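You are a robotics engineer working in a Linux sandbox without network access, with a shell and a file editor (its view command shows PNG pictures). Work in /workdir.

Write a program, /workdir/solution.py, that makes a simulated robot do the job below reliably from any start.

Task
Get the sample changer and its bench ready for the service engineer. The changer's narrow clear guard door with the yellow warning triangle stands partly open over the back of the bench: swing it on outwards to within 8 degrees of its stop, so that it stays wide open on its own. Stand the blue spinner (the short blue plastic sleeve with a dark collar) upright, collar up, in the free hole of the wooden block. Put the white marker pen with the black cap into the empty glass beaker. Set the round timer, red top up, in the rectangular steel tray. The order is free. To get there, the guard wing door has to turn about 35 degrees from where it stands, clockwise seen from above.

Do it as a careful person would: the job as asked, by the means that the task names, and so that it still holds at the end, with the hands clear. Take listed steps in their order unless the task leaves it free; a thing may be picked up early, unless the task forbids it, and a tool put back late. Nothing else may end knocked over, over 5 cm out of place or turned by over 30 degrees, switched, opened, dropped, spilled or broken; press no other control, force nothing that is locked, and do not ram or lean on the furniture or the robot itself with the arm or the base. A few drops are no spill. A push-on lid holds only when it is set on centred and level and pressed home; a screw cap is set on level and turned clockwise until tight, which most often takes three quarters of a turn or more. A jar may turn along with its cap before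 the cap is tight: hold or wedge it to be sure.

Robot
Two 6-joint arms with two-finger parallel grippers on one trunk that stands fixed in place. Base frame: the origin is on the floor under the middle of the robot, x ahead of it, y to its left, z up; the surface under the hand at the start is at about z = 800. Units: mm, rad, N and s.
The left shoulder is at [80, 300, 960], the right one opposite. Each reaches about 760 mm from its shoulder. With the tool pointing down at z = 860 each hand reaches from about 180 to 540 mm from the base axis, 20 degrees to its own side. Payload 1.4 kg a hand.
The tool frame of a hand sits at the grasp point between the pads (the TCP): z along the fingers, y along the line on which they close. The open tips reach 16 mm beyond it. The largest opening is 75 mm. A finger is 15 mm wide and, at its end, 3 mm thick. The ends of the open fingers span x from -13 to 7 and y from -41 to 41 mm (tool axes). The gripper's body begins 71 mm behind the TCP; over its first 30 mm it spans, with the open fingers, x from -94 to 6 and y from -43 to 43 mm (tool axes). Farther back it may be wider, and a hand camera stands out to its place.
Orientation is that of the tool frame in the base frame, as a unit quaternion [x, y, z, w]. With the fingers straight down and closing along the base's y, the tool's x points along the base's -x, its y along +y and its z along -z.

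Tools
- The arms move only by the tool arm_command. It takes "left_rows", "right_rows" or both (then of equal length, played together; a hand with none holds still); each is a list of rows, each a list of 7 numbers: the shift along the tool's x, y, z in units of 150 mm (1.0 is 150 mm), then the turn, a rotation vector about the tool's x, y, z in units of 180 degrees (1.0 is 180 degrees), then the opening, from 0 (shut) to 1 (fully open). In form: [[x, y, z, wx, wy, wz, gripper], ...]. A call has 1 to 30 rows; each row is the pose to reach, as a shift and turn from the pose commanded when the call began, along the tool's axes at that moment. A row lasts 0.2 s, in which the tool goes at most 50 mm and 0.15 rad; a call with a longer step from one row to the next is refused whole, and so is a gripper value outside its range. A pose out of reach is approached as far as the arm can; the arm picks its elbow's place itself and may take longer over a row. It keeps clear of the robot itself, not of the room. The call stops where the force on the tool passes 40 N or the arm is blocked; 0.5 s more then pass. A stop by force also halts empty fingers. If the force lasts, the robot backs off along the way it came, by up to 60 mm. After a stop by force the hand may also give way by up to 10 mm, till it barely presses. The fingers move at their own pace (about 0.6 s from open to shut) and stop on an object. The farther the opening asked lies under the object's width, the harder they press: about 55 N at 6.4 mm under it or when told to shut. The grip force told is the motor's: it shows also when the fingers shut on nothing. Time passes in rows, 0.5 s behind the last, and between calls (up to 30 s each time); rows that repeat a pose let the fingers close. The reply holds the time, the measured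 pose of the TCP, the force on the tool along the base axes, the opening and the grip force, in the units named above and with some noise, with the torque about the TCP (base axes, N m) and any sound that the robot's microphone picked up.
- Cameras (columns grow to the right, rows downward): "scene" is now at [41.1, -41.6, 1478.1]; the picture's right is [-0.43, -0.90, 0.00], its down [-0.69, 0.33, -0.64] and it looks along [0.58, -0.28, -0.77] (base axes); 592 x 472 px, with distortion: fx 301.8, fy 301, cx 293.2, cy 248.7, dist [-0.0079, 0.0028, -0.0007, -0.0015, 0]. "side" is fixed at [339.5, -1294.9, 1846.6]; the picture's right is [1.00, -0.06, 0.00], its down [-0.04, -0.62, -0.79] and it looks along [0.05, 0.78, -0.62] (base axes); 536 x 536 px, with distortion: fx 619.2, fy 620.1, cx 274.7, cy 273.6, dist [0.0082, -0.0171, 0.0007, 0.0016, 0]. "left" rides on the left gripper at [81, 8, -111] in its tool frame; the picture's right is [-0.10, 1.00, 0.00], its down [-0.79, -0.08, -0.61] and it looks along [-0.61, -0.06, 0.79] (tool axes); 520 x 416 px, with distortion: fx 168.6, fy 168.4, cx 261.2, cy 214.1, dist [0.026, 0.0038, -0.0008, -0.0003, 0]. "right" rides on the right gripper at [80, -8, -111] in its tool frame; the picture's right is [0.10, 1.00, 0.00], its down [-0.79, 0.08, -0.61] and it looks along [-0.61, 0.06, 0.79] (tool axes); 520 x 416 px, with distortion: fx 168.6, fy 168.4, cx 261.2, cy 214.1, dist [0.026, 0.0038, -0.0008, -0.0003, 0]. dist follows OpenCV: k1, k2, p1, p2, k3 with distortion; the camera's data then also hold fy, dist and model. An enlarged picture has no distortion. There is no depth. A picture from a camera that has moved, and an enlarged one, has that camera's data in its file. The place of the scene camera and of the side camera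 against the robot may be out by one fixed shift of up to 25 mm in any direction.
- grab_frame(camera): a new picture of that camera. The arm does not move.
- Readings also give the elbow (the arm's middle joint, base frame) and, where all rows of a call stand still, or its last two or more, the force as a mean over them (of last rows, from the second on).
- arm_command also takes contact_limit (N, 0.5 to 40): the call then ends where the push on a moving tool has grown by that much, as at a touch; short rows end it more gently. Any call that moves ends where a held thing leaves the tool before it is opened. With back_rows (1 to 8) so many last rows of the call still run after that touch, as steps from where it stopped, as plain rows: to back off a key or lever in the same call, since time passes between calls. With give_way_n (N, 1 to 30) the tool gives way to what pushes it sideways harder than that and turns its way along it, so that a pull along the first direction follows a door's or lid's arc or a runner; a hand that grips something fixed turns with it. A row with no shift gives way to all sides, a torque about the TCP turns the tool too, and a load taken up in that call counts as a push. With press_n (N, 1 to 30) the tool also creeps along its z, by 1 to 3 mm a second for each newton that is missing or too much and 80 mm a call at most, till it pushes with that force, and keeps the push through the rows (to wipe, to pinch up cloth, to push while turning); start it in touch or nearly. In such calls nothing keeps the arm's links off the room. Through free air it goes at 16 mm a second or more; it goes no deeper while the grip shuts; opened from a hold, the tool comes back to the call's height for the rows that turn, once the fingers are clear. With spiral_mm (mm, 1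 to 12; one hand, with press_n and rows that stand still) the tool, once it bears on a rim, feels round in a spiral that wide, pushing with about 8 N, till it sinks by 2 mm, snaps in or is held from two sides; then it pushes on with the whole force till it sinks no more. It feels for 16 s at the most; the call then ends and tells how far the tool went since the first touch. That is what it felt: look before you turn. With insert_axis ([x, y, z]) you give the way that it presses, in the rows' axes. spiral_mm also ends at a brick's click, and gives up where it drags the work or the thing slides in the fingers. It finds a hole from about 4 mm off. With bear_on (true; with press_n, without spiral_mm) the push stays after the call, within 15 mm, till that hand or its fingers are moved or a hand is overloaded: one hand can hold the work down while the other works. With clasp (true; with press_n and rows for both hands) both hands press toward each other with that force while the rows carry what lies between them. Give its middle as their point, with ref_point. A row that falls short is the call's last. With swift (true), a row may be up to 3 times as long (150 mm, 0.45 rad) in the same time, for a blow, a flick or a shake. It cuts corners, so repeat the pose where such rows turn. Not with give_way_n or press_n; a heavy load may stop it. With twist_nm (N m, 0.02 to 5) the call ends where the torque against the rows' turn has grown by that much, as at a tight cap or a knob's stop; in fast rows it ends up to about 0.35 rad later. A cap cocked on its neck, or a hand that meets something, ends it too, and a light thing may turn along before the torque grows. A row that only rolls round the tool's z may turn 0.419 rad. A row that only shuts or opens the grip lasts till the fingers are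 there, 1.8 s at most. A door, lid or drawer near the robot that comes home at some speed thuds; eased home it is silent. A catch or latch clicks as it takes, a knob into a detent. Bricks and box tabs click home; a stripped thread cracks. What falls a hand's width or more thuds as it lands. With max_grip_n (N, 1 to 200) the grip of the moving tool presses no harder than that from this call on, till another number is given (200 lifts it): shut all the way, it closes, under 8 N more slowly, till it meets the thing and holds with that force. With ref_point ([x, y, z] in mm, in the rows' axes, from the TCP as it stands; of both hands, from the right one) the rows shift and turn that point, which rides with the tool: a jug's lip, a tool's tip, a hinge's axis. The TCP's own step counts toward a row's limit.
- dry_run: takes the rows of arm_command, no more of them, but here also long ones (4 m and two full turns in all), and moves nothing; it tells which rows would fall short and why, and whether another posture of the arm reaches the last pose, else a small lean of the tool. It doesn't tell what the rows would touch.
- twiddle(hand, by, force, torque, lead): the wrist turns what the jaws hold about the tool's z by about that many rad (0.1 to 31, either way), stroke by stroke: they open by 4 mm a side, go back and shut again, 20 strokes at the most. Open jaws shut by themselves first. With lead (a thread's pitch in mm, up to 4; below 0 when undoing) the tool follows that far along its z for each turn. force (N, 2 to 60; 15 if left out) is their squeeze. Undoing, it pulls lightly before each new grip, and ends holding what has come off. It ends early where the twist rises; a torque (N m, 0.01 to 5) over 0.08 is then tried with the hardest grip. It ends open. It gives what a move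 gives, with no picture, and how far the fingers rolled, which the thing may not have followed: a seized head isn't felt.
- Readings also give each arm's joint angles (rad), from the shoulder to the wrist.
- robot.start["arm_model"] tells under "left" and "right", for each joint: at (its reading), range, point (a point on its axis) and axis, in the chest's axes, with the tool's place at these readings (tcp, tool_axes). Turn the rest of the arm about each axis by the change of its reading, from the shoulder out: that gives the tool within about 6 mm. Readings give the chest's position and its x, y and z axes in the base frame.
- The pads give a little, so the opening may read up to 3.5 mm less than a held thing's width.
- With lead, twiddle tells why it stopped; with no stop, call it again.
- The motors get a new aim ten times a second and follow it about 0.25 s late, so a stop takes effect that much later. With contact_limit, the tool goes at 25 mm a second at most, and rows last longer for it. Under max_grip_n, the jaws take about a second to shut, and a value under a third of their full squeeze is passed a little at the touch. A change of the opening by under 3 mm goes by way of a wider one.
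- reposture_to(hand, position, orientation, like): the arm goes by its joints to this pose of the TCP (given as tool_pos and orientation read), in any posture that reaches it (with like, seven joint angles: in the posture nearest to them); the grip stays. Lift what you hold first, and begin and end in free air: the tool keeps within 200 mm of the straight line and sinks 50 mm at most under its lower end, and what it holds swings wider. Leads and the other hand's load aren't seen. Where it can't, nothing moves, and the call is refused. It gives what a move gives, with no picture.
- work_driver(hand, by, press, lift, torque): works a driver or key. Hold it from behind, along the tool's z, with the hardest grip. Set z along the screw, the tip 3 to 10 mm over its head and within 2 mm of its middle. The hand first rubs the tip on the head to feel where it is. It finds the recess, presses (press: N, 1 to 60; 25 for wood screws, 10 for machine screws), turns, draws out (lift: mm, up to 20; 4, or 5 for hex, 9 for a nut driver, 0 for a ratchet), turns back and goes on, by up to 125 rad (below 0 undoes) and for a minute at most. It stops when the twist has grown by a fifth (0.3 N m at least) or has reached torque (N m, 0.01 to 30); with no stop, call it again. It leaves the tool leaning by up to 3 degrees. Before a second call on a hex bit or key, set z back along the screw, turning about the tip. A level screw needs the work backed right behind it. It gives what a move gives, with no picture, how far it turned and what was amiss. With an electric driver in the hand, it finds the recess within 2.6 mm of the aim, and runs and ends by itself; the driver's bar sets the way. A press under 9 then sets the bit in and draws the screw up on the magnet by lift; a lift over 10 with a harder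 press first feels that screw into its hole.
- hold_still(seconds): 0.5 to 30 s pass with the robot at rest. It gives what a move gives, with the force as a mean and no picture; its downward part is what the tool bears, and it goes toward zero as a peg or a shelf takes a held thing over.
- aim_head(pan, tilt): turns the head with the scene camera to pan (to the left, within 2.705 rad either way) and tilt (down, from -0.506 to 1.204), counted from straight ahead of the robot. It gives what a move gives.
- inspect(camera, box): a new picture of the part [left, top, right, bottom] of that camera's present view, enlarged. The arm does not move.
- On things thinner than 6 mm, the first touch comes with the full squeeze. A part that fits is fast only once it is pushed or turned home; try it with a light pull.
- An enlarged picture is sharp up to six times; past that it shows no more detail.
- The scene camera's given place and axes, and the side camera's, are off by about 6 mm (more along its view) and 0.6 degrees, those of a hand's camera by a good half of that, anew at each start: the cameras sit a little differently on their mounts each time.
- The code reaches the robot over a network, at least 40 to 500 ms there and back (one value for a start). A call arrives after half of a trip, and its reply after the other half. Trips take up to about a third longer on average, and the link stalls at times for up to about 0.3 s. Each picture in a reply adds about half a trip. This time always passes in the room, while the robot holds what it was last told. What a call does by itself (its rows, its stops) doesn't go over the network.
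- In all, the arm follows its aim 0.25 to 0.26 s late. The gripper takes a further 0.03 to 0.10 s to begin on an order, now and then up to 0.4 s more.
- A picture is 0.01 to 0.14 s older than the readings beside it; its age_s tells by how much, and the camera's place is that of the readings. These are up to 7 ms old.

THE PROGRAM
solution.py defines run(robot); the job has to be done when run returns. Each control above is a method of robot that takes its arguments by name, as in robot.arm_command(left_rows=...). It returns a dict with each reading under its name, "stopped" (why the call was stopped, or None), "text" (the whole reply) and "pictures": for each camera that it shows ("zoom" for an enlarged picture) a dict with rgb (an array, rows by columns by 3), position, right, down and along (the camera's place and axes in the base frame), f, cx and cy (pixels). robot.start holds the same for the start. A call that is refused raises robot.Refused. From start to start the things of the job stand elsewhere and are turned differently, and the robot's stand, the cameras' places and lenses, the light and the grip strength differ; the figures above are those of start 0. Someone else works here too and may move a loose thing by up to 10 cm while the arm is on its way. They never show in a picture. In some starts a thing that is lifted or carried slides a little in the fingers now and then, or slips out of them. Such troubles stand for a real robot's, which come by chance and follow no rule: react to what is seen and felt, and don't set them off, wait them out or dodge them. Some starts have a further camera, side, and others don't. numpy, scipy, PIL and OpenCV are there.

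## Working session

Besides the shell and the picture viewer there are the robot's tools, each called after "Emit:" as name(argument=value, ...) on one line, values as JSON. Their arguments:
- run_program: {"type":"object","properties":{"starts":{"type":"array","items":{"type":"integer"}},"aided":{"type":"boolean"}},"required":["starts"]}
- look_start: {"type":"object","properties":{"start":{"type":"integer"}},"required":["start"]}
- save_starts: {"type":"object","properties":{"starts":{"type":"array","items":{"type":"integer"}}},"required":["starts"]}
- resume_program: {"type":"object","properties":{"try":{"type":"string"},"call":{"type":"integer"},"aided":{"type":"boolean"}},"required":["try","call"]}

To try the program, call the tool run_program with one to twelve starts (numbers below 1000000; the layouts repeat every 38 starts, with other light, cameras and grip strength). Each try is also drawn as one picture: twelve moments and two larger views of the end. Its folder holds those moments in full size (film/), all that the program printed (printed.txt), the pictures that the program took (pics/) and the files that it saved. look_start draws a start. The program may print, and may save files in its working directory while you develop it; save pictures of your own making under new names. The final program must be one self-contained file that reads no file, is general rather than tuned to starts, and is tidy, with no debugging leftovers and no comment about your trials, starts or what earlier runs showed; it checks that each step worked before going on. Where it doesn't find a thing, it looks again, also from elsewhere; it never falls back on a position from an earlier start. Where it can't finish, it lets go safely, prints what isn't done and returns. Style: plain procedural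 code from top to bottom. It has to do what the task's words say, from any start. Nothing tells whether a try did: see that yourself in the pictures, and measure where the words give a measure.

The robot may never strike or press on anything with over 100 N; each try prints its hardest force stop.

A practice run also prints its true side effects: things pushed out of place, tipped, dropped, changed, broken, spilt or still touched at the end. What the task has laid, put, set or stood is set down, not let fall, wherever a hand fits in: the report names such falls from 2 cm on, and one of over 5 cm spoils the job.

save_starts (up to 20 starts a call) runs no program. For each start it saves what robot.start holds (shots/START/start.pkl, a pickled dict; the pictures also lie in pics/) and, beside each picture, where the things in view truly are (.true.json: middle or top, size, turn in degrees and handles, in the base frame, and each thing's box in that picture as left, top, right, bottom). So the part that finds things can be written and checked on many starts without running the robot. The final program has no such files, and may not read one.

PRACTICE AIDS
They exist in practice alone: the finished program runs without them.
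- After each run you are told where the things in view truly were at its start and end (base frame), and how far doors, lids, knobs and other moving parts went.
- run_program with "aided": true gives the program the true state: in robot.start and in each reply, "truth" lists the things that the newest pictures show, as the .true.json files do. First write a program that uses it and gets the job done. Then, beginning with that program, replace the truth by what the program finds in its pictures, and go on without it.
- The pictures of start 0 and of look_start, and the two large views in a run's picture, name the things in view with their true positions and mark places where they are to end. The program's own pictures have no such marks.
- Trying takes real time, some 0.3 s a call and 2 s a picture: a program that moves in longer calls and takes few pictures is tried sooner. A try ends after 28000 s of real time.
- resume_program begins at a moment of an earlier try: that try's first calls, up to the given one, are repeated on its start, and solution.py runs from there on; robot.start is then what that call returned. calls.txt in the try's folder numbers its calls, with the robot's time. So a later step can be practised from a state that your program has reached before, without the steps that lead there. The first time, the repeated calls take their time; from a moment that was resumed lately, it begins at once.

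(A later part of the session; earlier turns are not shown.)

```bash
cd /workdir && cat src/e_steps.py
```

```text
# ---------------------------------------------------------------- looking

FINDERS = {"block": find_block, "timer": find_timer, "tray": find_tray, "spinner": find_spinner,
           "pen": find_pen, "beaker": find_beaker}
MIDDLE = {"block": 28, "timer": 40, "tray": 12, "spinner": 37, "pen": 67, "beaker": 70}
VIEW_RADIUS = {"block": 190, "timer": 120, "tray": 200, "spinner": 110, "pen": 135, "beaker": 135}
HEAD_AIM = (-0.15, 0.92)


def middle_of(name, thing):
    return point(thing, [0, 0, MIDDLE[name]])


def corrected(pic, camera):
    """A picture with what has been learnt about its camera's true place."""
    shift = state["shift"][camera] if camera == "scene" else pose(camera)[1] @ state["shift"][camera]
    log_pic(pic, camera, shift)  #D
    return dict(pic, position=np.array(pic["position"], float) + shift, camera=camera)


def grab(camera):
    return corrected(state["robot"].grab_frame(camera=camera)["pictures"][camera], camera)


def zoom(camera, place, radius):
    """An enlarged picture of what lies within a radius of a place."""
    view = state["view"][camera]
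    if camera != "scene":
        p, R = pose(camera)
        place = R.T @ (place - p)
    place = place - state["shift"][camera]
    size = np.array(view["rgb"].shape[1::-1], float)
    half = size * np.clip(radius * view["f"] / max((place - view["position"]) @ view["along"], 30) / size[0], 1 / 12, 0.49)
    centre = np.clip(project(view, place), half + 1, size - half - 1)
    box = [float(v) for v in (*(centre - half), *(centre + half))]
    return corrected(state["robot"].inspect(camera=camera, box=box)["pictures"]["zoom"], camera)


def calibrate_hand_camera(hand):
    """The open fingers in the picture show how the camera sits on its mount."""
    view = state["view"][hand] = reframed(state["now"]["pictures"][hand], *pose(hand))
    fingers = fit([view], FINGERS, {"p": np.zeros(3), "R": np.eye(3)}, 5, 0, reach=7)
    state["shift"][hand] = -fingers["p"] * (fingers["score"] > 0.3 and state["now"][hand + "_opening"] > OPEN - 2)
    log("mount", hand, fingers["p"], fingers["score"])  #D


def aim_head(pan, tilt):
    state["now"] = state["robot"].aim_head(pan=pan, tilt=tilt)
    state["view"]["scene"] = state["robot"].grab_frame(camera="scene")["pictures"]["scene"]
    return corrected(state["view"]["scene"], "scene")


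def recentre(shift):
    """Move the head camera's assumed place, and with it all that it has seen."""
    state["shift"]["scene"] = state["shift"]["scene"] + shift
    for name, thing in things.items():
        things[name] = dict(thing, p=thing["p"] + shift)


def look_near(name, place, half=70):
    thing = FINDERS[name](zoom("scene", place, VIEW_RADIUS[name] + half - 70), place, half + MIDDLE[name] + 60 * (name == "block"))
    if thing and name == "block":
        thing["drop"] = thing["p"][2] - BENCH
        thing["p"] = on_bench(thing["p"])
        if thing["R"][:, 0] @ things.get("row", thing)["R"][:, 0] < 0:
            thing["R"] = thing["R"] @ rot("Z", np.pi)
    return thing


def find_row():
    """The block marks the back of the work space, and standing on the bench it shows the camera's true height."""
    for pan, tilt in (HEAD_AIM, (0.15, 0.85), (-0.45, 0.85)):
        rough = find_block(aim_head(pan, tilt), [520, 0], [250, 500])
        block = rough and look_near("block", middle_of("block", rough))
        if block:
            state["shift"]["scene"] = -block["drop"] * UP
            things["block"] = things["row"] = block
            log("row", block)  #D
            return True
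    return False


def search(names):
    """Look over the whole work space in enlarged tiles, then closely at what seems to be each thing."""
    tiles = [on_bench(things["row"]["p"] + [-180, y, 0]) for y in (190, -130, -450)]
    tiles = [(zoom("scene", centre, 300), centre) for centre in tiles]
    for name in names:
        rough = [FINDERS[name](pic, centre, [300 if name == "block" else 190, 220]) for pic, centre in tiles]
        for guess in sorted(filter(None, rough), key=lambda thing: -thing["score"]):
            thing = look_near(name, middle_of(name, guess), 40)
            if thing:
                things[name] = thing
                break


def survey(*names):
    """Find things with the head camera: where they last were, else anywhere, else with the head turned aside."""
    for name in names:
        thing = name in things and look_near(name, middle_of(name, things.pop(name)))
        if thing:
            things[name] = thing
    for aside in (0.0, 0.35, -0.35):
        missing = [name for name in names if name not in things]
        if missing:
            if aside:
                aim_head(HEAD_AIM[0] + aside, HEAD_AIM[1] + 0.1)
            search(missing)
            if aside:
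                aim_head(*HEAD_AIM)
    log_things(names)  #D


def in_hand(name, hand, pic):
    """Measure how the held thing lies between the fingers. That it slid or turned there needs clear proof."""
    held, view = state["held"][hand], reframed(pic, *pose(hand))
    pinch, found = point(held, [0, 0, GRIP_AT[name][0]]), []
    for turn, slid in [(0, 0), (-0.15, 0), (0.15, 0), (-0.3, 0), (0.3, 0), (0, 10), (0, 20), (0, 30)]:
        R = rot("Y", turn)
        guess = {"p": pinch + R @ (held["p"] - pinch) - slid * held["R"][:, 2], "R": R @ held["R"]}
        thing = fit([view], SHAPES[name], guess, (8, 1.5, 8), (0.03, 0.005 if name == "spinner" else 0.05, 0.03))
        found.append(dict(thing, score=thing["score"] - 0.1 * bool(turn or slid)))
    state["held"][hand] = best_of(found, 0.45) or held
    log("in hand", name, pinch, np.degrees(np.arcsin(held["R"][0, 2])), "->", point(state["held"][hand], [0, 0, GRIP_AT[name][0]]), np.degrees(np.arcsin(state["held"][hand]["R"][:2, 2])), [r["score"] for r in found])  #D
    return state["held"][hand]


# ---------------------------------------------------------------- moving things

SHAPES = {"timer": TIMER, "spinner": SPINNER, "pen": PEN}
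HOMES = {"timer": "tray", "spinner": "block", "pen": "beaker"}
WIDTHS = {"timer": (54, 67), "spinner": (12, 29), "pen": (11, 24)}


def draw_in(hand):
    """Leave the start pose: up first, as the fingers may stand in or beside something."""
    p, R = pose(hand)
    for out in (0, 25, 50, 75):
        via = p + out * heading(azimuth(p - shoulder(hand)))
        way = [line((p, R), (via, R))] * (out > 0) + [line((via, R), (via + 105 * UP, R))]
        if in_reach(hand, sum(way, [])):
            for part in way:
                follow(hand, part)
            break
    q = joints(hand, *pose(hand))[0]
    follow(hand, swing(hand, q, [q[0], *DRAWN_IN]))
    follow(hand, swing(hand, [q[0], *DRAWN_IN], parked(hand)))


def park(hand):
    if norm(joints(hand, *pose(hand))[0] - parked(hand)) > 0.3:
        travel(hand, *chain(hand, parked(hand)))


def lower(hand, direction, most):
    """Feel the way along a direction until the held thing bears on something. Tells how far it went."""
    start, R = pose(hand)
    state["now"] = state["robot"].arm_command(**rows(hand, [(start, R)] * int(most / 3.2 + 4)), press_n=3,
                                              insert_axis=[float(v) for v in R.T @ direction])
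    log_move(hand, [(start + most * direction, R)], "press", True)  #D
    if not holding(hand):
        raise Trouble("it slipped from the fingers")
    return float((pose(hand)[0] - start) @ direction)


def pick(name, hand, turn, tilt):
    """Come over a thing, line up on it by the hand camera, grip it and lift it."""
    set_grip(hand, OPEN)
    travel(hand, *hover(hand, *grasp_pose(name, things[name], turn, tilt)))
    place = middle_of(name, things[name])
    seen = FINDERS[name](zoom(hand, place, 130), place, 60 + MIDDLE[name])
    if not seen:
        raise Trouble("it is not where it was seen")
    grip_point = [0, 0, GRIP_AT[name][0]]
    shift = (point(seen, grip_point) - point(things[name], grip_point)) * [1, 1, 0]
    log("far", name, seen, "shift", shift)  #D
    if norm(shift) > 16 and not state["cameras agree"]:
        park(hand)
        survey(name)
        shift = (point(seen, grip_point) - point(things.get(name, seen), grip_point)) * [1, 1, 0]
        recentre(shift * (norm(shift) < 50))
        state["cameras agree"] = True
        return False
    if norm(shift) > 30:
        raise Trouble("it has been moved")
    recentre(shift)
    state["cameras agree"] = True
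    state["grip"][hand] = GRIP_OPENING[name]
    for height in (70, 62) if name == "timer" else (40, 32):
        p, R = grasp_pose(name, seen, turn, tilt)
        settle(hand, p + height * UP, R, 2.5)
        again = fit([zoom(hand, middle_of(name, seen), 60 if name != "pen" else 100)], SHAPES[name], seen, 8, (0.03, 0.03, 0.1))
        log("near", name, again, grasp_pose(name, again, turn, tilt)[0] - p)  #D
        if again["score"] < 0.28:
            raise Trouble("it is not where it was seen")
        seen = again
    p, R = grasp_pose(name, seen, turn, tilt)
    settle(hand, p, R, 2.5 if name == "timer" else 2.0, 10.0)
    log_grasp(name, hand)  #D
    held = relative(seen, *pose(hand))
    set_grip(hand, 0.0)
    if not WIDTHS[name][0] < state["now"][hand + "_opening"] < WIDTHS[name][1]:
        raise Trouble("the grip missed")
    pinch = point(held, grip_point)
    R = turn_between(held["R"][:, 2], unit(held["R"][:, 2] * [1, 0, 1]))
    state["held"][hand] = {"p": pinch * [1, 0, 1] + R @ (held["p"] - pinch), "R": R @ held["R"]}
    state.update({"in hand": name, "taken from": pose(hand)})
    things.pop(name)
    nudge(hand, 40 * UP)
    in_hand(name, hand, grab(hand))
    return True


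def let_go(name, hand, away):
    """Open just enough and draw back by the given steps."""
    things[name] = absolute(state["held"].pop(hand), *pose(hand))
    set_grip(hand, LOOSE_OPENING[name])
    for step in away:
        nudge(hand, step)


def set_down(name, hand):
    for _ in range(4):
        if lower(hand, -UP, 80) < 50:
            break
    let_go(name, hand, [50 * UP])


def lay_down(name, hand, p, R):
    travel(hand, p + 40 * UP, R)
    settle(hand, p + 40 * UP, R, 4)
    set_down(name, hand)


def go_over(name, hand, above, behind):
    """Carry the held thing to above its place, and behind it if there is room, for the hand camera to see both.

    Gives the azimuth of the camera's side.
    """
    for score, toward in placings(name, hand, state["held"][hand])[:6]:
        p, R = final_pose(name, state["held"][hand], toward)
        for back in (behind, behind / 2, 0):
            at = p + above * UP + back * heading(toward)
            room = clearance(placed(moving_spheres(hand), at, R), obstacles())
            log("placing", score, np.degrees(wrap(toward - np.pi)), back, room)  #D
            if score > 0 and room > 10 and joints(hand, at, R)[1] > 0.05 and in_reach(hand, [(at, R)]):
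                travel(hand, at, R)
                return toward
    raise Trouble("there is no room at its place")


def confirm(home, seen):
    """Whether the hand camera found a thing's place where it was expected. If it has been moved, note where to."""
    log("confirm", home, seen and (seen["p"] - things[home]["p"], seen["R"][:, 2] * 57.3, seen["score"]))  #D
    if not seen:
        raise Trouble(f"the {home} is not where it was seen")
    moved = norm((seen["p"] - things[home]["p"])[:2]) > 28
    if moved:
        things[home] = {"p": on_bench(seen["p"]), "R": rot("Z", azimuth(seen["R"][:, 0]))}
    return not moved


def place_timer(hand):
    go_over("timer", hand, 60, 0)
    pic = grab(hand)
    held, tray = in_hand("timer", hand, pic), find_tray(pic, things["tray"]["p"], 120)
    if not confirm("tray", tray):
        return False
    settle(hand, *stand(held, tray["p"] + 45 * UP, UP, pose(hand)[1]), 3)
    lower(hand, -UP, 80)
    foot = absolute(in_hand("timer", hand, grab(hand)), *pose(hand))["p"]
    log("foot", foot)  #D
    if foot[2] > BENCH + TRAY_HEIGHT - 4:
        nudge(hand, 30 * UP)
        return False
    let_go("timer", hand, [70 * UP])
    return True


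def steer_down(hand, hole, aside):
    """Bring the sleeve's tip down to the hole, both seen in one picture. Gives the tip's height, or None if it is off.

    The tool sinks at every step, since the joints lose motion when they reverse.
    """
    for height in (30, 21, 14, 9, 5, 2, None):
        tip = absolute(state["held"][hand], *pose(hand))["p"]
        pic = zoom(hand, (hole["p"] + tip) / 2 + 25 * UP, 75)
        rod = absolute(in_hand("spinner", hand, pic), *pose(hand))
        seen = fit([pic], [("dark", lathe((HOLE_RADIUS, 0)))], hole, 5, 0, reach=5)
        if seen["score"] > 0.5:
            hole = seen
        gap = relative(rod, hole["p"] + aside, hole["R"])["p"]
        log("hole", hole["p"], seen["score"], "gap", gap, relative(rod, hole["p"], hole["R"])["R"][:2, 2] * 57.3)  #D
        log_insert(hand)  #D
        if seen["score"] < 0.3:
            return None
        if gap[2] < 8 and norm(gap[:2]) < (0.9 if height else 2.0):
            return gap[2]
        if height:
            p, R = pose(hand)
            glide(hand, p + point(hole, [0, 0, min(height, gap[2])]) + aside - rod["p"], R, 4.0)
    return None


def place_spinner(hand):
    """The camera judges distance least well, so after a miss the aim shifts along its line of sight."""
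    toward = go_over("spinner", hand, HOLE_DEPTH + 55, 45)
    wide = grab(hand)
    block = find_block_by_hole(wide, things["block"])
    if not confirm("block", block):
        return False
    hole = {"p": point(block, HOLE_AT), "R": block["R"]}
    held, axis = in_hand("spinner", hand, wide), hole["R"][:, 2]
    settle(hand, *stand(held, point(hole, [0, 0, 42]), axis, pose(hand)[1]), 1.5)
    height = steer_down(hand, hole, -(0.7, 3.7, -2.3, 6.5)[state["misses"] % 4] * heading(toward))
    depth = -15.0 if height is None else lower(hand, -axis, HOLE_DEPTH + 25) - height
    if 10 < depth < HOLE_DEPTH - 5:
        depth += lower(hand, -axis, HOLE_DEPTH)
    log("depth", depth)  #D
    if depth < HOLE_DEPTH - 16:
        state["misses"] += height is not None
        nudge(hand, (depth + 40) * axis, 8.0)
        return False
    let_go("spinner", hand, [30 * unit(UP - pose(hand)[1][:, 2]), 30 * UP])
    return True


def place_pen(hand):
    """Line the pen's foot up over the rim, both seen by the hand camera, then stand it on the bottom."""
    toward = go_over("pen", hand, 125, 70)
    place = things["beaker"]["p"] + BEAKER_HEIGHT * UP
    pic = zoom(hand, place + 30 * UP, 120)
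    held = in_hand("pen", hand, pic)
    beaker = find_beaker(pic, place, 45) or find_beaker(grab(hand), place, 130)
    if not confirm("beaker", beaker):
        return False
    axis = rot("ZY", toward, -PEN_LEAN)[:, 2]
    rim = point(beaker, [0, 0, BEAKER_HEIGHT]) - 9 * heading(toward)
    p, R = stand(held, rim, axis, pose(hand)[1])
    settle(hand, p + 22 * axis, R, 2.5)
    glide(hand, p - 62 * axis, R, 8.0, contact_limit=20)
    lower(hand, -axis, 45)
    depth = (p - pose(hand)[0]) @ axis
    log("depth", depth)  #D
    if depth < BEAKER_HEIGHT - 35:
        glide(hand, p + 25 * axis, R, 10.0)
        return False
    let_go("pen", hand, [40 * unit(UP - R[:, 2])])
    return True


PLACERS = {"timer": place_timer, "spinner": place_spinner, "pen": place_pen}


def move(name, hand, turn, tilt, spot):
    """Take a thing to its place, or to the spot from where that is easier."""
    if not pick(name, hand, turn, tilt):
        return
    if spot:
        lay_down(name, hand, *grasp_pose(name, spot, turn, tilt))
    elif not any(PLACERS[name](hand) for _ in range(5)):
        raise Trouble("it did not go into its place")


def in_place(name):
    """Look with the head camera, the arms being out of the way, whether a thing is in its place."""
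    home = HOMES[name]
    survey(home)
    if home not in things:
        return False
    if name == "timer":
        survey(name)
        return name in things and (np.abs(relative(things[name], things[home]["p"], things[home]["R"])["p"][:2]) < TRAY_HALF - 30).all()
    if name == "spinner":
        done = spinner_in_block(zoom("scene", point(things[home], HOLE_AT), 100), things[home])
    else:
        done = pen_in_beaker(zoom("scene", middle_of(home, things[home]), 135), things[home])
    if done:
        things["filled " + home] = things[home]
        things.pop(name, None)
    else:
        things.pop("filled " + home, None)
        survey(name)
    return done


def back_off(name, hand):
    """After trouble, lay down what is still held, if possible where it was taken from, and rise clear."""
    for _ in range(3):
        if holding(hand) and not attempt(name, lay_down, name, hand, *state["taken from"]):
            attempt(name, glide, hand, pose(hand)[0] + 30 * UP, pose(hand)[1])
    if holding(hand):
        attempt(name, set_down, name, hand)
    if state["grip"][hand] == 0:
        state["held"].pop(hand, None)
        attempt(name, set_grip, hand, GRIP_OPENING[name])
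    attempt(name, nudge, hand, 45 * UP)


def retire(hand):
    """Park an arm, if need be after rising out of a tight place."""
    for _ in range(3):
        if attempt(hand + " arm", park, hand):
            return
        attempt(hand + " arm", glide, hand, pose(hand)[0] + 50 * UP, pose(hand)[1])


def put_things_away():
    """Go on with whatever is easiest until all is in place. Gives the names of the things that are not."""
    idle = 0
    for _ in range(20):
        left = [name for name in HOMES if not in_place(name)]
        options = [(score - 0.2 * state["setbacks"].count((name, *plan[:3])), name, *plan)
                   for name in left if name in things and HOMES[name] in things for score, *plan in plans(name)]
        idle = 0 if options else idle + 1
        if not left or idle == 3:
            return left
        if options:
            log("plan", max(options, key=lambda option: option[0]))  #D
            _, name, hand, turn, tilt, spot = max(options, key=lambda option: option[0])
            if not attempt(name, move, name, hand, turn, tilt, spot):
                state["setbacks"].append((name, hand, turn, tilt))
                back_off(name, hand)
            retire(hand)
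    return [name for name in HOMES if not in_place(name)]


# ---------------------------------------------------------------- the door

DOOR_TURN = np.radians(35)


def door_pose(door, turned, toward, clear=0.0, back=0.0):
    """The tool level and rolled, the flat side of its shut fingers behind the door's free edge."""
    corner = door["p"] + rot("Z", -turned) @ door["R"] @ DOOR_CORNER
    left = heading(toward + np.pi / 2)
    return corner + (22 - back) * heading(toward) - (7 + clear) * left, np.c_[left, UP, heading(toward)]


def push_door(hand, door, rest):
    """Reach in behind the door and lead it round its hinge until it meets its stop."""
    def margin(toward):
        return min(joints(hand, *door_pose(door, turned, toward, clear))[1] for turned, clear in ((0, 35), (0, 0), (rest, 0)))

    toward = max(np.radians(np.arange(24, 0, -3)), key=lambda toward: min(margin(toward), 0.15))
    log("door", np.degrees(toward), margin(toward))  #D
    set_grip(hand, 1.0)
    travel(hand, *door_pose(door, 0, toward, 35, 90))
    settle(hand, *door_pose(door, 0, toward, 35, 90), 4)
    glide(hand, *door_pose(door, 0, toward, 35), 10.0)
    glide(hand, *door_pose(door, 0, toward), 6.0)
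    follow(hand, [door_pose(door, turned, toward) for turned in np.arange(0, rest - 0.15, 0.025)])
    follow(hand, [door_pose(door, turned, toward) for turned in np.arange(max(rest - 0.15, 0), rest + 0.14, 0.015)], contact_limit=12)


def leave_door(hand):
    p, R = pose(hand)
    glide(hand, p - 25 * R[:, 0], R, 8.0)
    nudge(hand, -100 * R[:, 2])


def look_for_door():
    place = things["row"]["p"] + [220, -50, 150]
    for pan, tilt in ((0, 0), (0.15, -0.25), (-0.15, -0.25)):
        if pan:
            aim_head(azimuth(place) + pan, HEAD_AIM[1] + tilt)
        door = find_door(zoom("scene", place, 280), place, 200)
        if door:
            return door
    return None


def open_door(hand):
    first = door = look_for_door()
    log("door", door)  #D
    turned = 0.0
    for _ in range(4 if door else 0):
        attempt("door", push_door, hand, door, DOOR_TURN - turned)
        attempt("door", leave_door, hand)
        retire(hand)
        door = door_about(zoom("scene", point(door, DOOR_SIGN), 240), np.zeros(3), first["p"], 3.0)
        turned = wrap(azimuth(first["R"][:, 0]) - azimuth(door["R"][:, 0]))
        log("door", door, np.degrees(turned))  #D
        if turned > DOOR_TURN - np.radians(4.5):
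            return True
    return False


# ---------------------------------------------------------------- the job

def run(robot):
    things.clear()
    state.clear()
    state.update({"robot": robot, "now": robot.start, "grip": dict.fromkeys(SIDE, OPEN), "view": {},
                  "shift": {"scene": np.zeros(3)}, "cameras agree": False, "held": {}, "misses": 0, "setbacks": []})
    log_start(robot)  #D
    for hand in SIDE:
        calibrate_hand_camera(hand)
    for hand in SIDE:
        if not attempt(hand + " arm", draw_in, hand):
            retire(hand)
    if not find_row():
        print("Not done: the bench's things were not found.")
        return
    survey("timer", "tray", "spinner", "pen", "beaker")
    left = put_things_away()
    if not open_door("right"):
        left.append("door")
    print("Not done: " + ", ".join(left) if left else "All done.")
```

```bash
cd /workdir && cat src/c_arms.py src/d_plan.py
```

```text
# ---------------------------------------------------------------- the arms

WRIST = np.array([-44.0, 0.0, -166.6])
UPPER_ARM, FOREARM, WRIST_LINK, ELBOW_SET = 264.0, 252.2, 74.0, 0.24
LOW = np.array([-2.4, -1.53, 0.04, -1.53, -1.53, -2.05])
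HIGH = np.array([2.4, 2.05, 3.05, 1.53, 1.53, 2.05])
DRAWN_IN = [-0.3, 1.7, 1.2, 0.0, 0.0]
OPEN = 75.0

state = {}
things = {}


class Trouble(Exception):
    """A step did not go as planned."""


def tool(toward, tilt=0.0):
    """Tool axes with the camera's side toward an azimuth and the fingers down, leaning to that side by tilt."""
    return rot("ZY", toward + np.pi, np.pi + tilt)


def shoulder(hand):
    return np.array([60.0, 300.0 * SIDE[hand], 960.0])


def joints(hand, p, R):
    """The joint angles for a tool pose, and how far they are from the nearest stop."""
    wrist = p + R @ WRIST - shoulder(hand)
    pan = azimuth(wrist)
    M = rot("Z", -pan) @ R
    pitch = np.arctan2(M[0, 2], M[2, 2]) % (2 * np.pi)
    out, up = norm(wrist[:2]) - 20 - WRIST_LINK * np.sin(pitch), wrist[2] - WRIST_LINK * np.cos(pitch)
    bend = np.arccos(np.clip((out ** 2 + up ** 2 - UPPER_ARM ** 2 - FOREARM ** 2) / (2 * UPPER_ARM * FOREARM), -1, 1))
    lift = np.arctan2(out, up) - np.arctan2(FOREARM * np.sin(bend), UPPER_ARM + FOREARM * np.cos(bend))
    q = np.array([pan, lift, bend + ELBOW_SET, pitch - lift - bend - ELBOW_SET,
                  -np.arcsin(np.clip(M[1, 2], -1, 1)), np.arctan2(M[1, 0], M[1, 1])])
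    return q, min((q - LOW).min(), (HIGH - q).min(), bend - 0.25)


def chain(hand, q):
    """The tool pose for joint angles."""
    links = np.array([20, UPPER_ARM, FOREARM, WRIST_LINK])
    slopes = np.array([np.pi / 2, q[1], q[1] + q[2] - ELBOW_SET, sum(q[1:4])])
    R = rot("ZYXZ", q[0], slopes[3], q[4], q[5])
    return shoulder(hand) + links @ np.sin(slopes) * heading(q[0]) + links @ np.cos(slopes) * UP - R @ WRIST, R


def pose(hand):
    now = state["now"]
    return np.array(now[hand + "_tool_pos"], float), Rotation.from_quat(now[hand + "_orientation"]).as_matrix()


def attempt(label, step, *args):
    """Run a step and tell whether it went through."""
    try:
        step(*args)
    except (Trouble, state["robot"].Refused) as trouble:
        print(f"{label}: {trouble}")
        return False
    return True


def holding(hand):
    return hand in state["held"] and state["now"][hand + "_opening"] > 8


def rows(hand, path):
    """Rows from the measured pose, so that each move also makes up for what the soft joints left undone."""
    (p0, R0), turn, found = pose(hand), np.zeros(3), []
    for p, R in path:
        short = to_rotvec(R0.T @ R)
        turn = min(short, short - 2 * np.pi * unit(short), key=lambda way: norm(way - turn))
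        found.append([*(R0.T @ (p - p0) / 150), *(turn / np.pi), state["grip"][hand] / OPEN])
    return {hand + "_rows": found}


def in_reach(hand, path):
    some = [path[i] for i in np.unique(np.linspace(len(path) - 1, 0, 20).astype(int))]
    try:
        return "fall short" not in state["robot"].dry_run(**rows(hand, some))["text"]
    except state["robot"].Refused:
        return False


def follow(hand, path, **options):
    """Move through a list of poses. With a contact limit, tells whether a touch ended the move."""
    for first in range(0, len(path), 25):
        part, held = line(pose(hand), path[first], 40.0, 0.14) + path[first + 1:first + 25], holding(hand)
        state["now"] = state["robot"].arm_command(**rows(hand, part), **options)
        log_move(hand, part, options)  #D
        if held and not holding(hand):
            raise Trouble("it slipped from the fingers")
        if state["now"]["stopped"] and "contact_limit" in options:
            return True
        if state["now"]["stopped"]:
            raise Trouble(state["now"]["stopped"])
        if "out of reach" in state["now"]["text"] and norm(pose(hand)[0] - part[-1][0]) > 20:
            raise Trouble("the arm fell short")
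    return False


def line(start, end, step=25.0, turn_step=0.09):
    (p0, R0), (p1, R1) = start, end
    turn = to_rotvec(R0.T @ R1)
    count = int(max(1, np.ceil(norm(p1 - p0) / step), np.ceil(norm(turn) / turn_step)))
    return [(p0 + share * (p1 - p0), R0 @ from_rotvec(share * turn)) for share in np.arange(1, count + 1) / count]


def swing(hand, q0, q1):
    """Poses along an even turn of all joints."""
    trial = [chain(hand, q) for q in np.linspace(q0, q1, 11)]
    count = 10 * max(max(norm(b[0] - a[0]) / 30, norm(b[1] - a[1]) / 0.13) for a, b in zip(trial, trial[1:]))
    return [chain(hand, q) for q in np.linspace(q0, q1, int(count) + 2)[1:]]


def glide(hand, p, R, step=25.0, **options):
    return follow(hand, line(pose(hand), (p, R), step), **options)


def settle(hand, p, R, within=1.5, step=15.0):
    """Go to a pose in free air, correcting until the readings are there."""
    for _ in range(6):
        glide(hand, p, R, step)
        if norm(state["now"][hand + "_ft_force"]) > 24:
            raise Trouble("the hand met something")
        at, axes = pose(hand)
        if norm((at - p) * [1, 1, 0.6]) < within and norm(to_rotvec(axes.T @ R)) < 0.01 * (1 + within):
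            break


def nudge(hand, shift, step=15.0):
    p, R = pose(hand)
    settle(hand, p + shift, R, 6.0, step)


def set_grip(hand, opening):
    state["grip"][hand] = opening
    follow(hand, [pose(hand)] * 4)


# ---------------------------------------------------------------- choosing grasps and ways

# Upright obstacles in each thing's level frame: middle x, y, half length, half width, rounding, height.
# The row stands for the racks and the gauge that flank the block.
OUTLINES = {
    "timer": [(0, 0, 0, 0, 32, 58)],
    "spinner": [(37, 0, 27, 0, 13, 26)],
    "pen": [(67, 0, 59, 0, 10, 20)],
    "beaker": [(0, 0, 0, 0, 39, 96)],
    "filled beaker": [(0, 0, 0, 0, 55, 140)],
    "tray": [(0, 62, 97, 0, 4, 26), (0, -62, 97, 0, 4, 26), (97, 0, 0, 62, 4, 26), (-97, 0, 0, 62, 4, 26)],
    "block": [(0, 0, 116, 26, 0, 57), (-22, 0, 68, 0, 13, 81)],
    "filled block": [(90, 0, 0, 0, 13, 81)],
    "row": [(-280, -15, 122, 26, 0, 71), (-280, -15, 100, 0, 8, 190), (210, 10, 0, 0, 37, 30),
            (210, 10, 0, 0, 20, 133), (405, 40, 93, 49, 0, 68), (0, 210, 300, 70, 0, 45)],
}
OWN_BODY = [(0, 0, 1, 0, 155, 380, 10, 875), (60, 300, 1, 0, 0, 0, 55, 1000), (60, -300, 1, 0, 0, 0, 55, 1000)]
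# Spheres that cover each carried thing: height along its axis, radius.
BULK = {"timer": [(28, 36)], "spinner": [(8, 9), (30, 10), (60, 13)], "pen": [(s, 10) for s in range(8, 135, 20)]}
# Where the tool grips: how far along the thing's axis, and how far above that point.
GRIP_AT = {"timer": (53.0, -31.0), "spinner": (68.0, 7.0), "pen": (118.0, 10.0)}
GRIP_OPENING = {"timer": OPEN, "spinner": 44.0, "pen": 38.0}
LOOSE_OPENING = {"timer": OPEN, "spinner": 38.0, "pen": 36.0}
# A rod can be stood up only when the camera looks down it to its lower end and the fingers lean that way.
ROD_TILT, PEN_LEAN = 0.52, 0.24
FINAL_GRASPS = {"timer": [(turn, tilt) for turn in circle(24) for tilt in (0.0, -0.3)],
                "spinner": [(0.0, ROD_TILT)], "pen": [(0.0, ROD_TILT)]}
SHIFT_GRASPS = [(turn, tilt) for turn in (0.0, np.pi) for tilt in (0.0, -0.3, 0.3)]
WAY_IN = {"timer": 60.0, "spinner": 90.0, "pen": 120.0}


def hand_spheres(opening):
    """Spheres (x, y, z, radius) in the tool frame that cover the fingers, the body and the camera."""
    fingers = [(x, side * (opening / 2 + thick), z, 0) for side in (-1, 1)
               for z, back, thick in ((16, -8, 3), (0, -25, 6), (-20, -45, 10), (-35, -57, 18), (-50, -70, 27),
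                                      (-68, -94, 27)) for x in np.linspace(back, 7, 5)]
    body = [(x, y, z, 0) for x in np.linspace(-94, 6, 5) for y in (-43, -15, 15, 43) for z in (-71, -101)]
    wrist = [(-44, 0, z, 33) for z in (-120, -150, -180, -210)]
    camera = [(x, 0, -135, 10) for x in (0, 20, 40, 60)] + [(88, 0, -128, 32)]
    return np.array(fingers + body + wrist + camera, float)


def thing_spheres(name, thing):
    return np.array([[*point(thing, [0, 0, s]), radius] for s, radius in BULK[name]])


def placed(spheres, p, R):
    return np.c_[p + spheres[:, :3] @ R.T, spheres[:, 3]]


def obstacles(*but):
    """Rows of middle x, y, cosine and sine of the turn, half length, half width, rounding and top."""
    found = list(OWN_BODY)
    for name, thing in things.items():
        if name in OUTLINES and name not in but:
            R = rot("Z", azimuth(thing["R"][:, 2 if name in ("spinner", "pen") else 0]))
            found += [[*(thing["p"] + R @ [x, y, 0])[:2], *R[:2, 0], a, b, r, BENCH + height]
                      for x, y, a, b, r, height in OUTLINES[name]]
    return np.array(found)


def clearance(spheres, around):
    x, y, cos, sin, a, b, rounding, top = around.T
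    dx, dy = spheres[:, :1] - x, spheres[:, 1:2] - y
    beside = np.hypot(np.maximum(np.abs(dx * cos + dy * sin) - a, 0), np.maximum(np.abs(dy * cos - dx * sin) - b, 0))
    beside, above = beside - rounding, spheres[:, 2:3] - top
    gaps = np.hypot(np.maximum(beside, 0), np.maximum(above, 0)) + np.minimum(np.maximum(beside, above), 0)
    return float((gaps - spheres[:, 3:]).min())


def hover(hand, p, R):
    """The pose to look at a grasp from: above it, and leaning less where the wrist needs that."""
    return max(((p + 90 * UP, R @ rot("Y", -back)) for back in (0.0, 0.3)), key=lambda at: min(joints(hand, *at)[1], 0.2))


def ease(hand, p, R, spheres, around, way_in):
    """How freely a hand comes down to a pose: 1 is roomy, below 0 it meets a thing or a joint's stop."""
    reach = (min(joints(hand, p + h * UP, R)[1] for h in (0, way_in)) - 0.06) / 0.2
    if reach < 0:
        return reach - 1
    room = (clearance(placed(spheres, p, R), around) - 3) / 22
    return min(reach, room, 1) * (1 + 0.04 * (min(reach, 3) + np.clip(room, 0, 2)))


def grasp_pose(name, thing, turn, tilt):
    along, above = GRIP_AT[name]
    toward = turn if name == "timer" else azimuth(-thing["R"][:, 2]) + turn
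    return point(thing, [0, 0, along]) + above * UP, tool(toward, tilt)


def stand(held, foot, axis, R):
    """The tool pose, turned as little as may be from R, that stands a held thing at foot along axis."""
    R = turn_between(R @ held["R"][:, 2], axis) @ R
    return foot - R @ held["p"], R


def final_pose(name, held, toward):
    """The tool pose with the held thing in its place and the camera's side toward an azimuth."""
    if name == "timer":
        return stand(held, things["tray"]["p"] + 2 * UP, UP, tool(toward))
    R = tool(toward, ROD_TILT - np.pi / 2)
    if name == "spinner":
        return stand(held, point(things["block"], HOLE_AT) - HOLE_DEPTH * UP, UP, R)
    return stand(held, things["beaker"]["p"] + 6 * UP + 12 * heading(toward), rot("ZY", toward, -PEN_LEAN)[:, 2], R)


def placings(name, hand, held):
    """The ways to bring a held thing to its place, best first, as (ease, azimuth of the camera's side)."""
    spheres, around = hand_spheres(LOOSE_OPENING[name]), obstacles(name)
    spheres = spheres[spheres[:, 2] < (20 if name == "timer" else -10)]
    return sorted(((ease(hand, *final_pose(name, held, toward), spheres, around, WAY_IN[name]), toward)
                   for toward in circle(48)), reverse=True)


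def plans(name):
    """Ways to go on with a thing, best first, as (ease, hand, turn, tilt, spot).

    With no spot, the grasp serves to put the thing in its place. Else the thing is
    to be laid down at the spot first, where a grasp that serves is easier.
    """
    thing, spheres, around = things[name], hand_spheres(GRIP_OPENING[name]), obstacles(name)
    placing = {(hand, tilt): placings(name, hand, relative(thing, *grasp_pose(name, thing, 0.0, tilt)))[0][0]
               for hand in SIDE for tilt in {tilt for _, tilt in FINAL_GRASPS[name]}}

    def grasp_ease(where, hand, turn, tilt):
        p, R = grasp_pose(name, where, turn, tilt)
        score = ease(hand, p, R, spheres, around, 40.0)
        return score if score < 0 or joints(hand, *hover(hand, p, R))[1] > 0.08 else -1

    def direct(where, grasps):
        return [(min(grasp_ease(where, hand, turn, tilt), placing[hand, tilt]) - 0.3 * max(-tilt, 0), hand, turn, tilt, None)
                for hand in SIDE for turn, tilt in grasps if placing[hand, tilt] > 0]

    found = direct(thing, FINAL_GRASPS[name])
    if max([plan[0] for plan in found], default=-1) < 0.45:
        holds = FINAL_GRASPS[name][::3] if name == "timer" else SHIFT_GRASPS
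        holds = [(grasp_ease(thing, hand, *hold), hand, *hold) for hand in SIDE for hold in holds]
        holds = sorted((hold for hold in holds if hold[0] > 0), reverse=True)[:4]
        for cost, spot in spots(name, thing):
            room = (clearance(thing_spheres(name, spot), around) - 10) / 22
            if room > 0:
                then = max([plan[0] for plan in direct(spot, FINAL_GRASPS[name][::5])], default=-1)
                found += [(0.6 * min(first, room, then, grasp_ease(spot, *hold)) - cost, *hold, spot)
                          for first, *hold in holds if then > 0]
    return sorted((plan for plan in found if plan[0] > 0), key=lambda plan: -plan[0])


def spots(name, thing):
    """Poses on the bench that a thing might be laid down in, each with a small cost for the way there."""
    grip = point(thing, [0, 0, GRIP_AT[name][0]])
    for x in things["row"]["p"][0] - np.array([130, 170, 210, 250]):
        for y in grip[1] + np.array([0, -50, 50, -110, 110, -180, 180]):
            for angle in [0.0] if name == "timer" else wrap(circle(18)):
                R = rot("Z", angle)
                spot = dict(thing, p=[x, y, grip[2]] + R @ (thing["p"] - grip), R=R @ thing["R"])
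                if spot["p"][0] > things["row"]["p"][0] - 300:
                    yield 0.0005 * np.hypot(x - grip[0], y - grip[1]) + 0.03 * abs(angle), spot


def ways(hand, start, goal, spheres, around):
    """Ways between two poses, the lowest clear one first: straight up, across by the joints, straight down."""
    ends = []
    for p, R in (start, goal):
        raised = [(h, (p + h * UP, R), *joints(hand, p + h * UP, R)) for h in (0, 25, 50, 80, 120, 170)]
        ends.append([(h, at, q) for h, at, q, margin in raised if margin > 0.04 or h == 0])
    found = []
    for h0, a, q0 in ends[0]:
        for h1, b, q1 in ends[1]:
            swept = np.vstack([placed(spheres, *chain(hand, q)) for q in np.linspace(q0, q1, 20)])
            room = min(clearance(swept, around), (swept[:, 2] - swept[:, 3]).min() - BENCH + 3)
            if room > 0:
                found.append((min(room, 28) - 0.02 * (h0 + h1), (h0, a, q0), (h1, b, q1)))
    for room, (h0, a, q0), (h1, b, q1) in sorted(found, key=lambda way: -way[0])[:8]:
        log("way room %.0f lift %.0f %.0f" % (room, h0, h1))  #D
        yield [line(start, a) if h0 else [], swing(hand, q0, q1), line(b, goal) if h1 else []]


def moving_spheres(hand):
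    load = [thing_spheres(state["in hand"], state["held"][hand])] if holding(hand) else []
    return np.vstack([hand_spheres(state["now"][hand + "_opening"]), *load])


def travel(hand, p, R):
    for up, across, down in ways(hand, pose(hand), (p, R), moving_spheres(hand), obstacles()):
        if in_reach(hand, up + across + down):
            if up:
                settle(hand, *up[-1], 6.0, 25.0)
            follow(hand, across)
            follow(hand, down)
            return
    raise Trouble("no clear way")


def parked(hand):
    """The posture with the arm drawn in and turned aside, out of the head camera's sight of the bench."""
    return np.array([1.7 * SIDE[hand], *DRAWN_IN])
```

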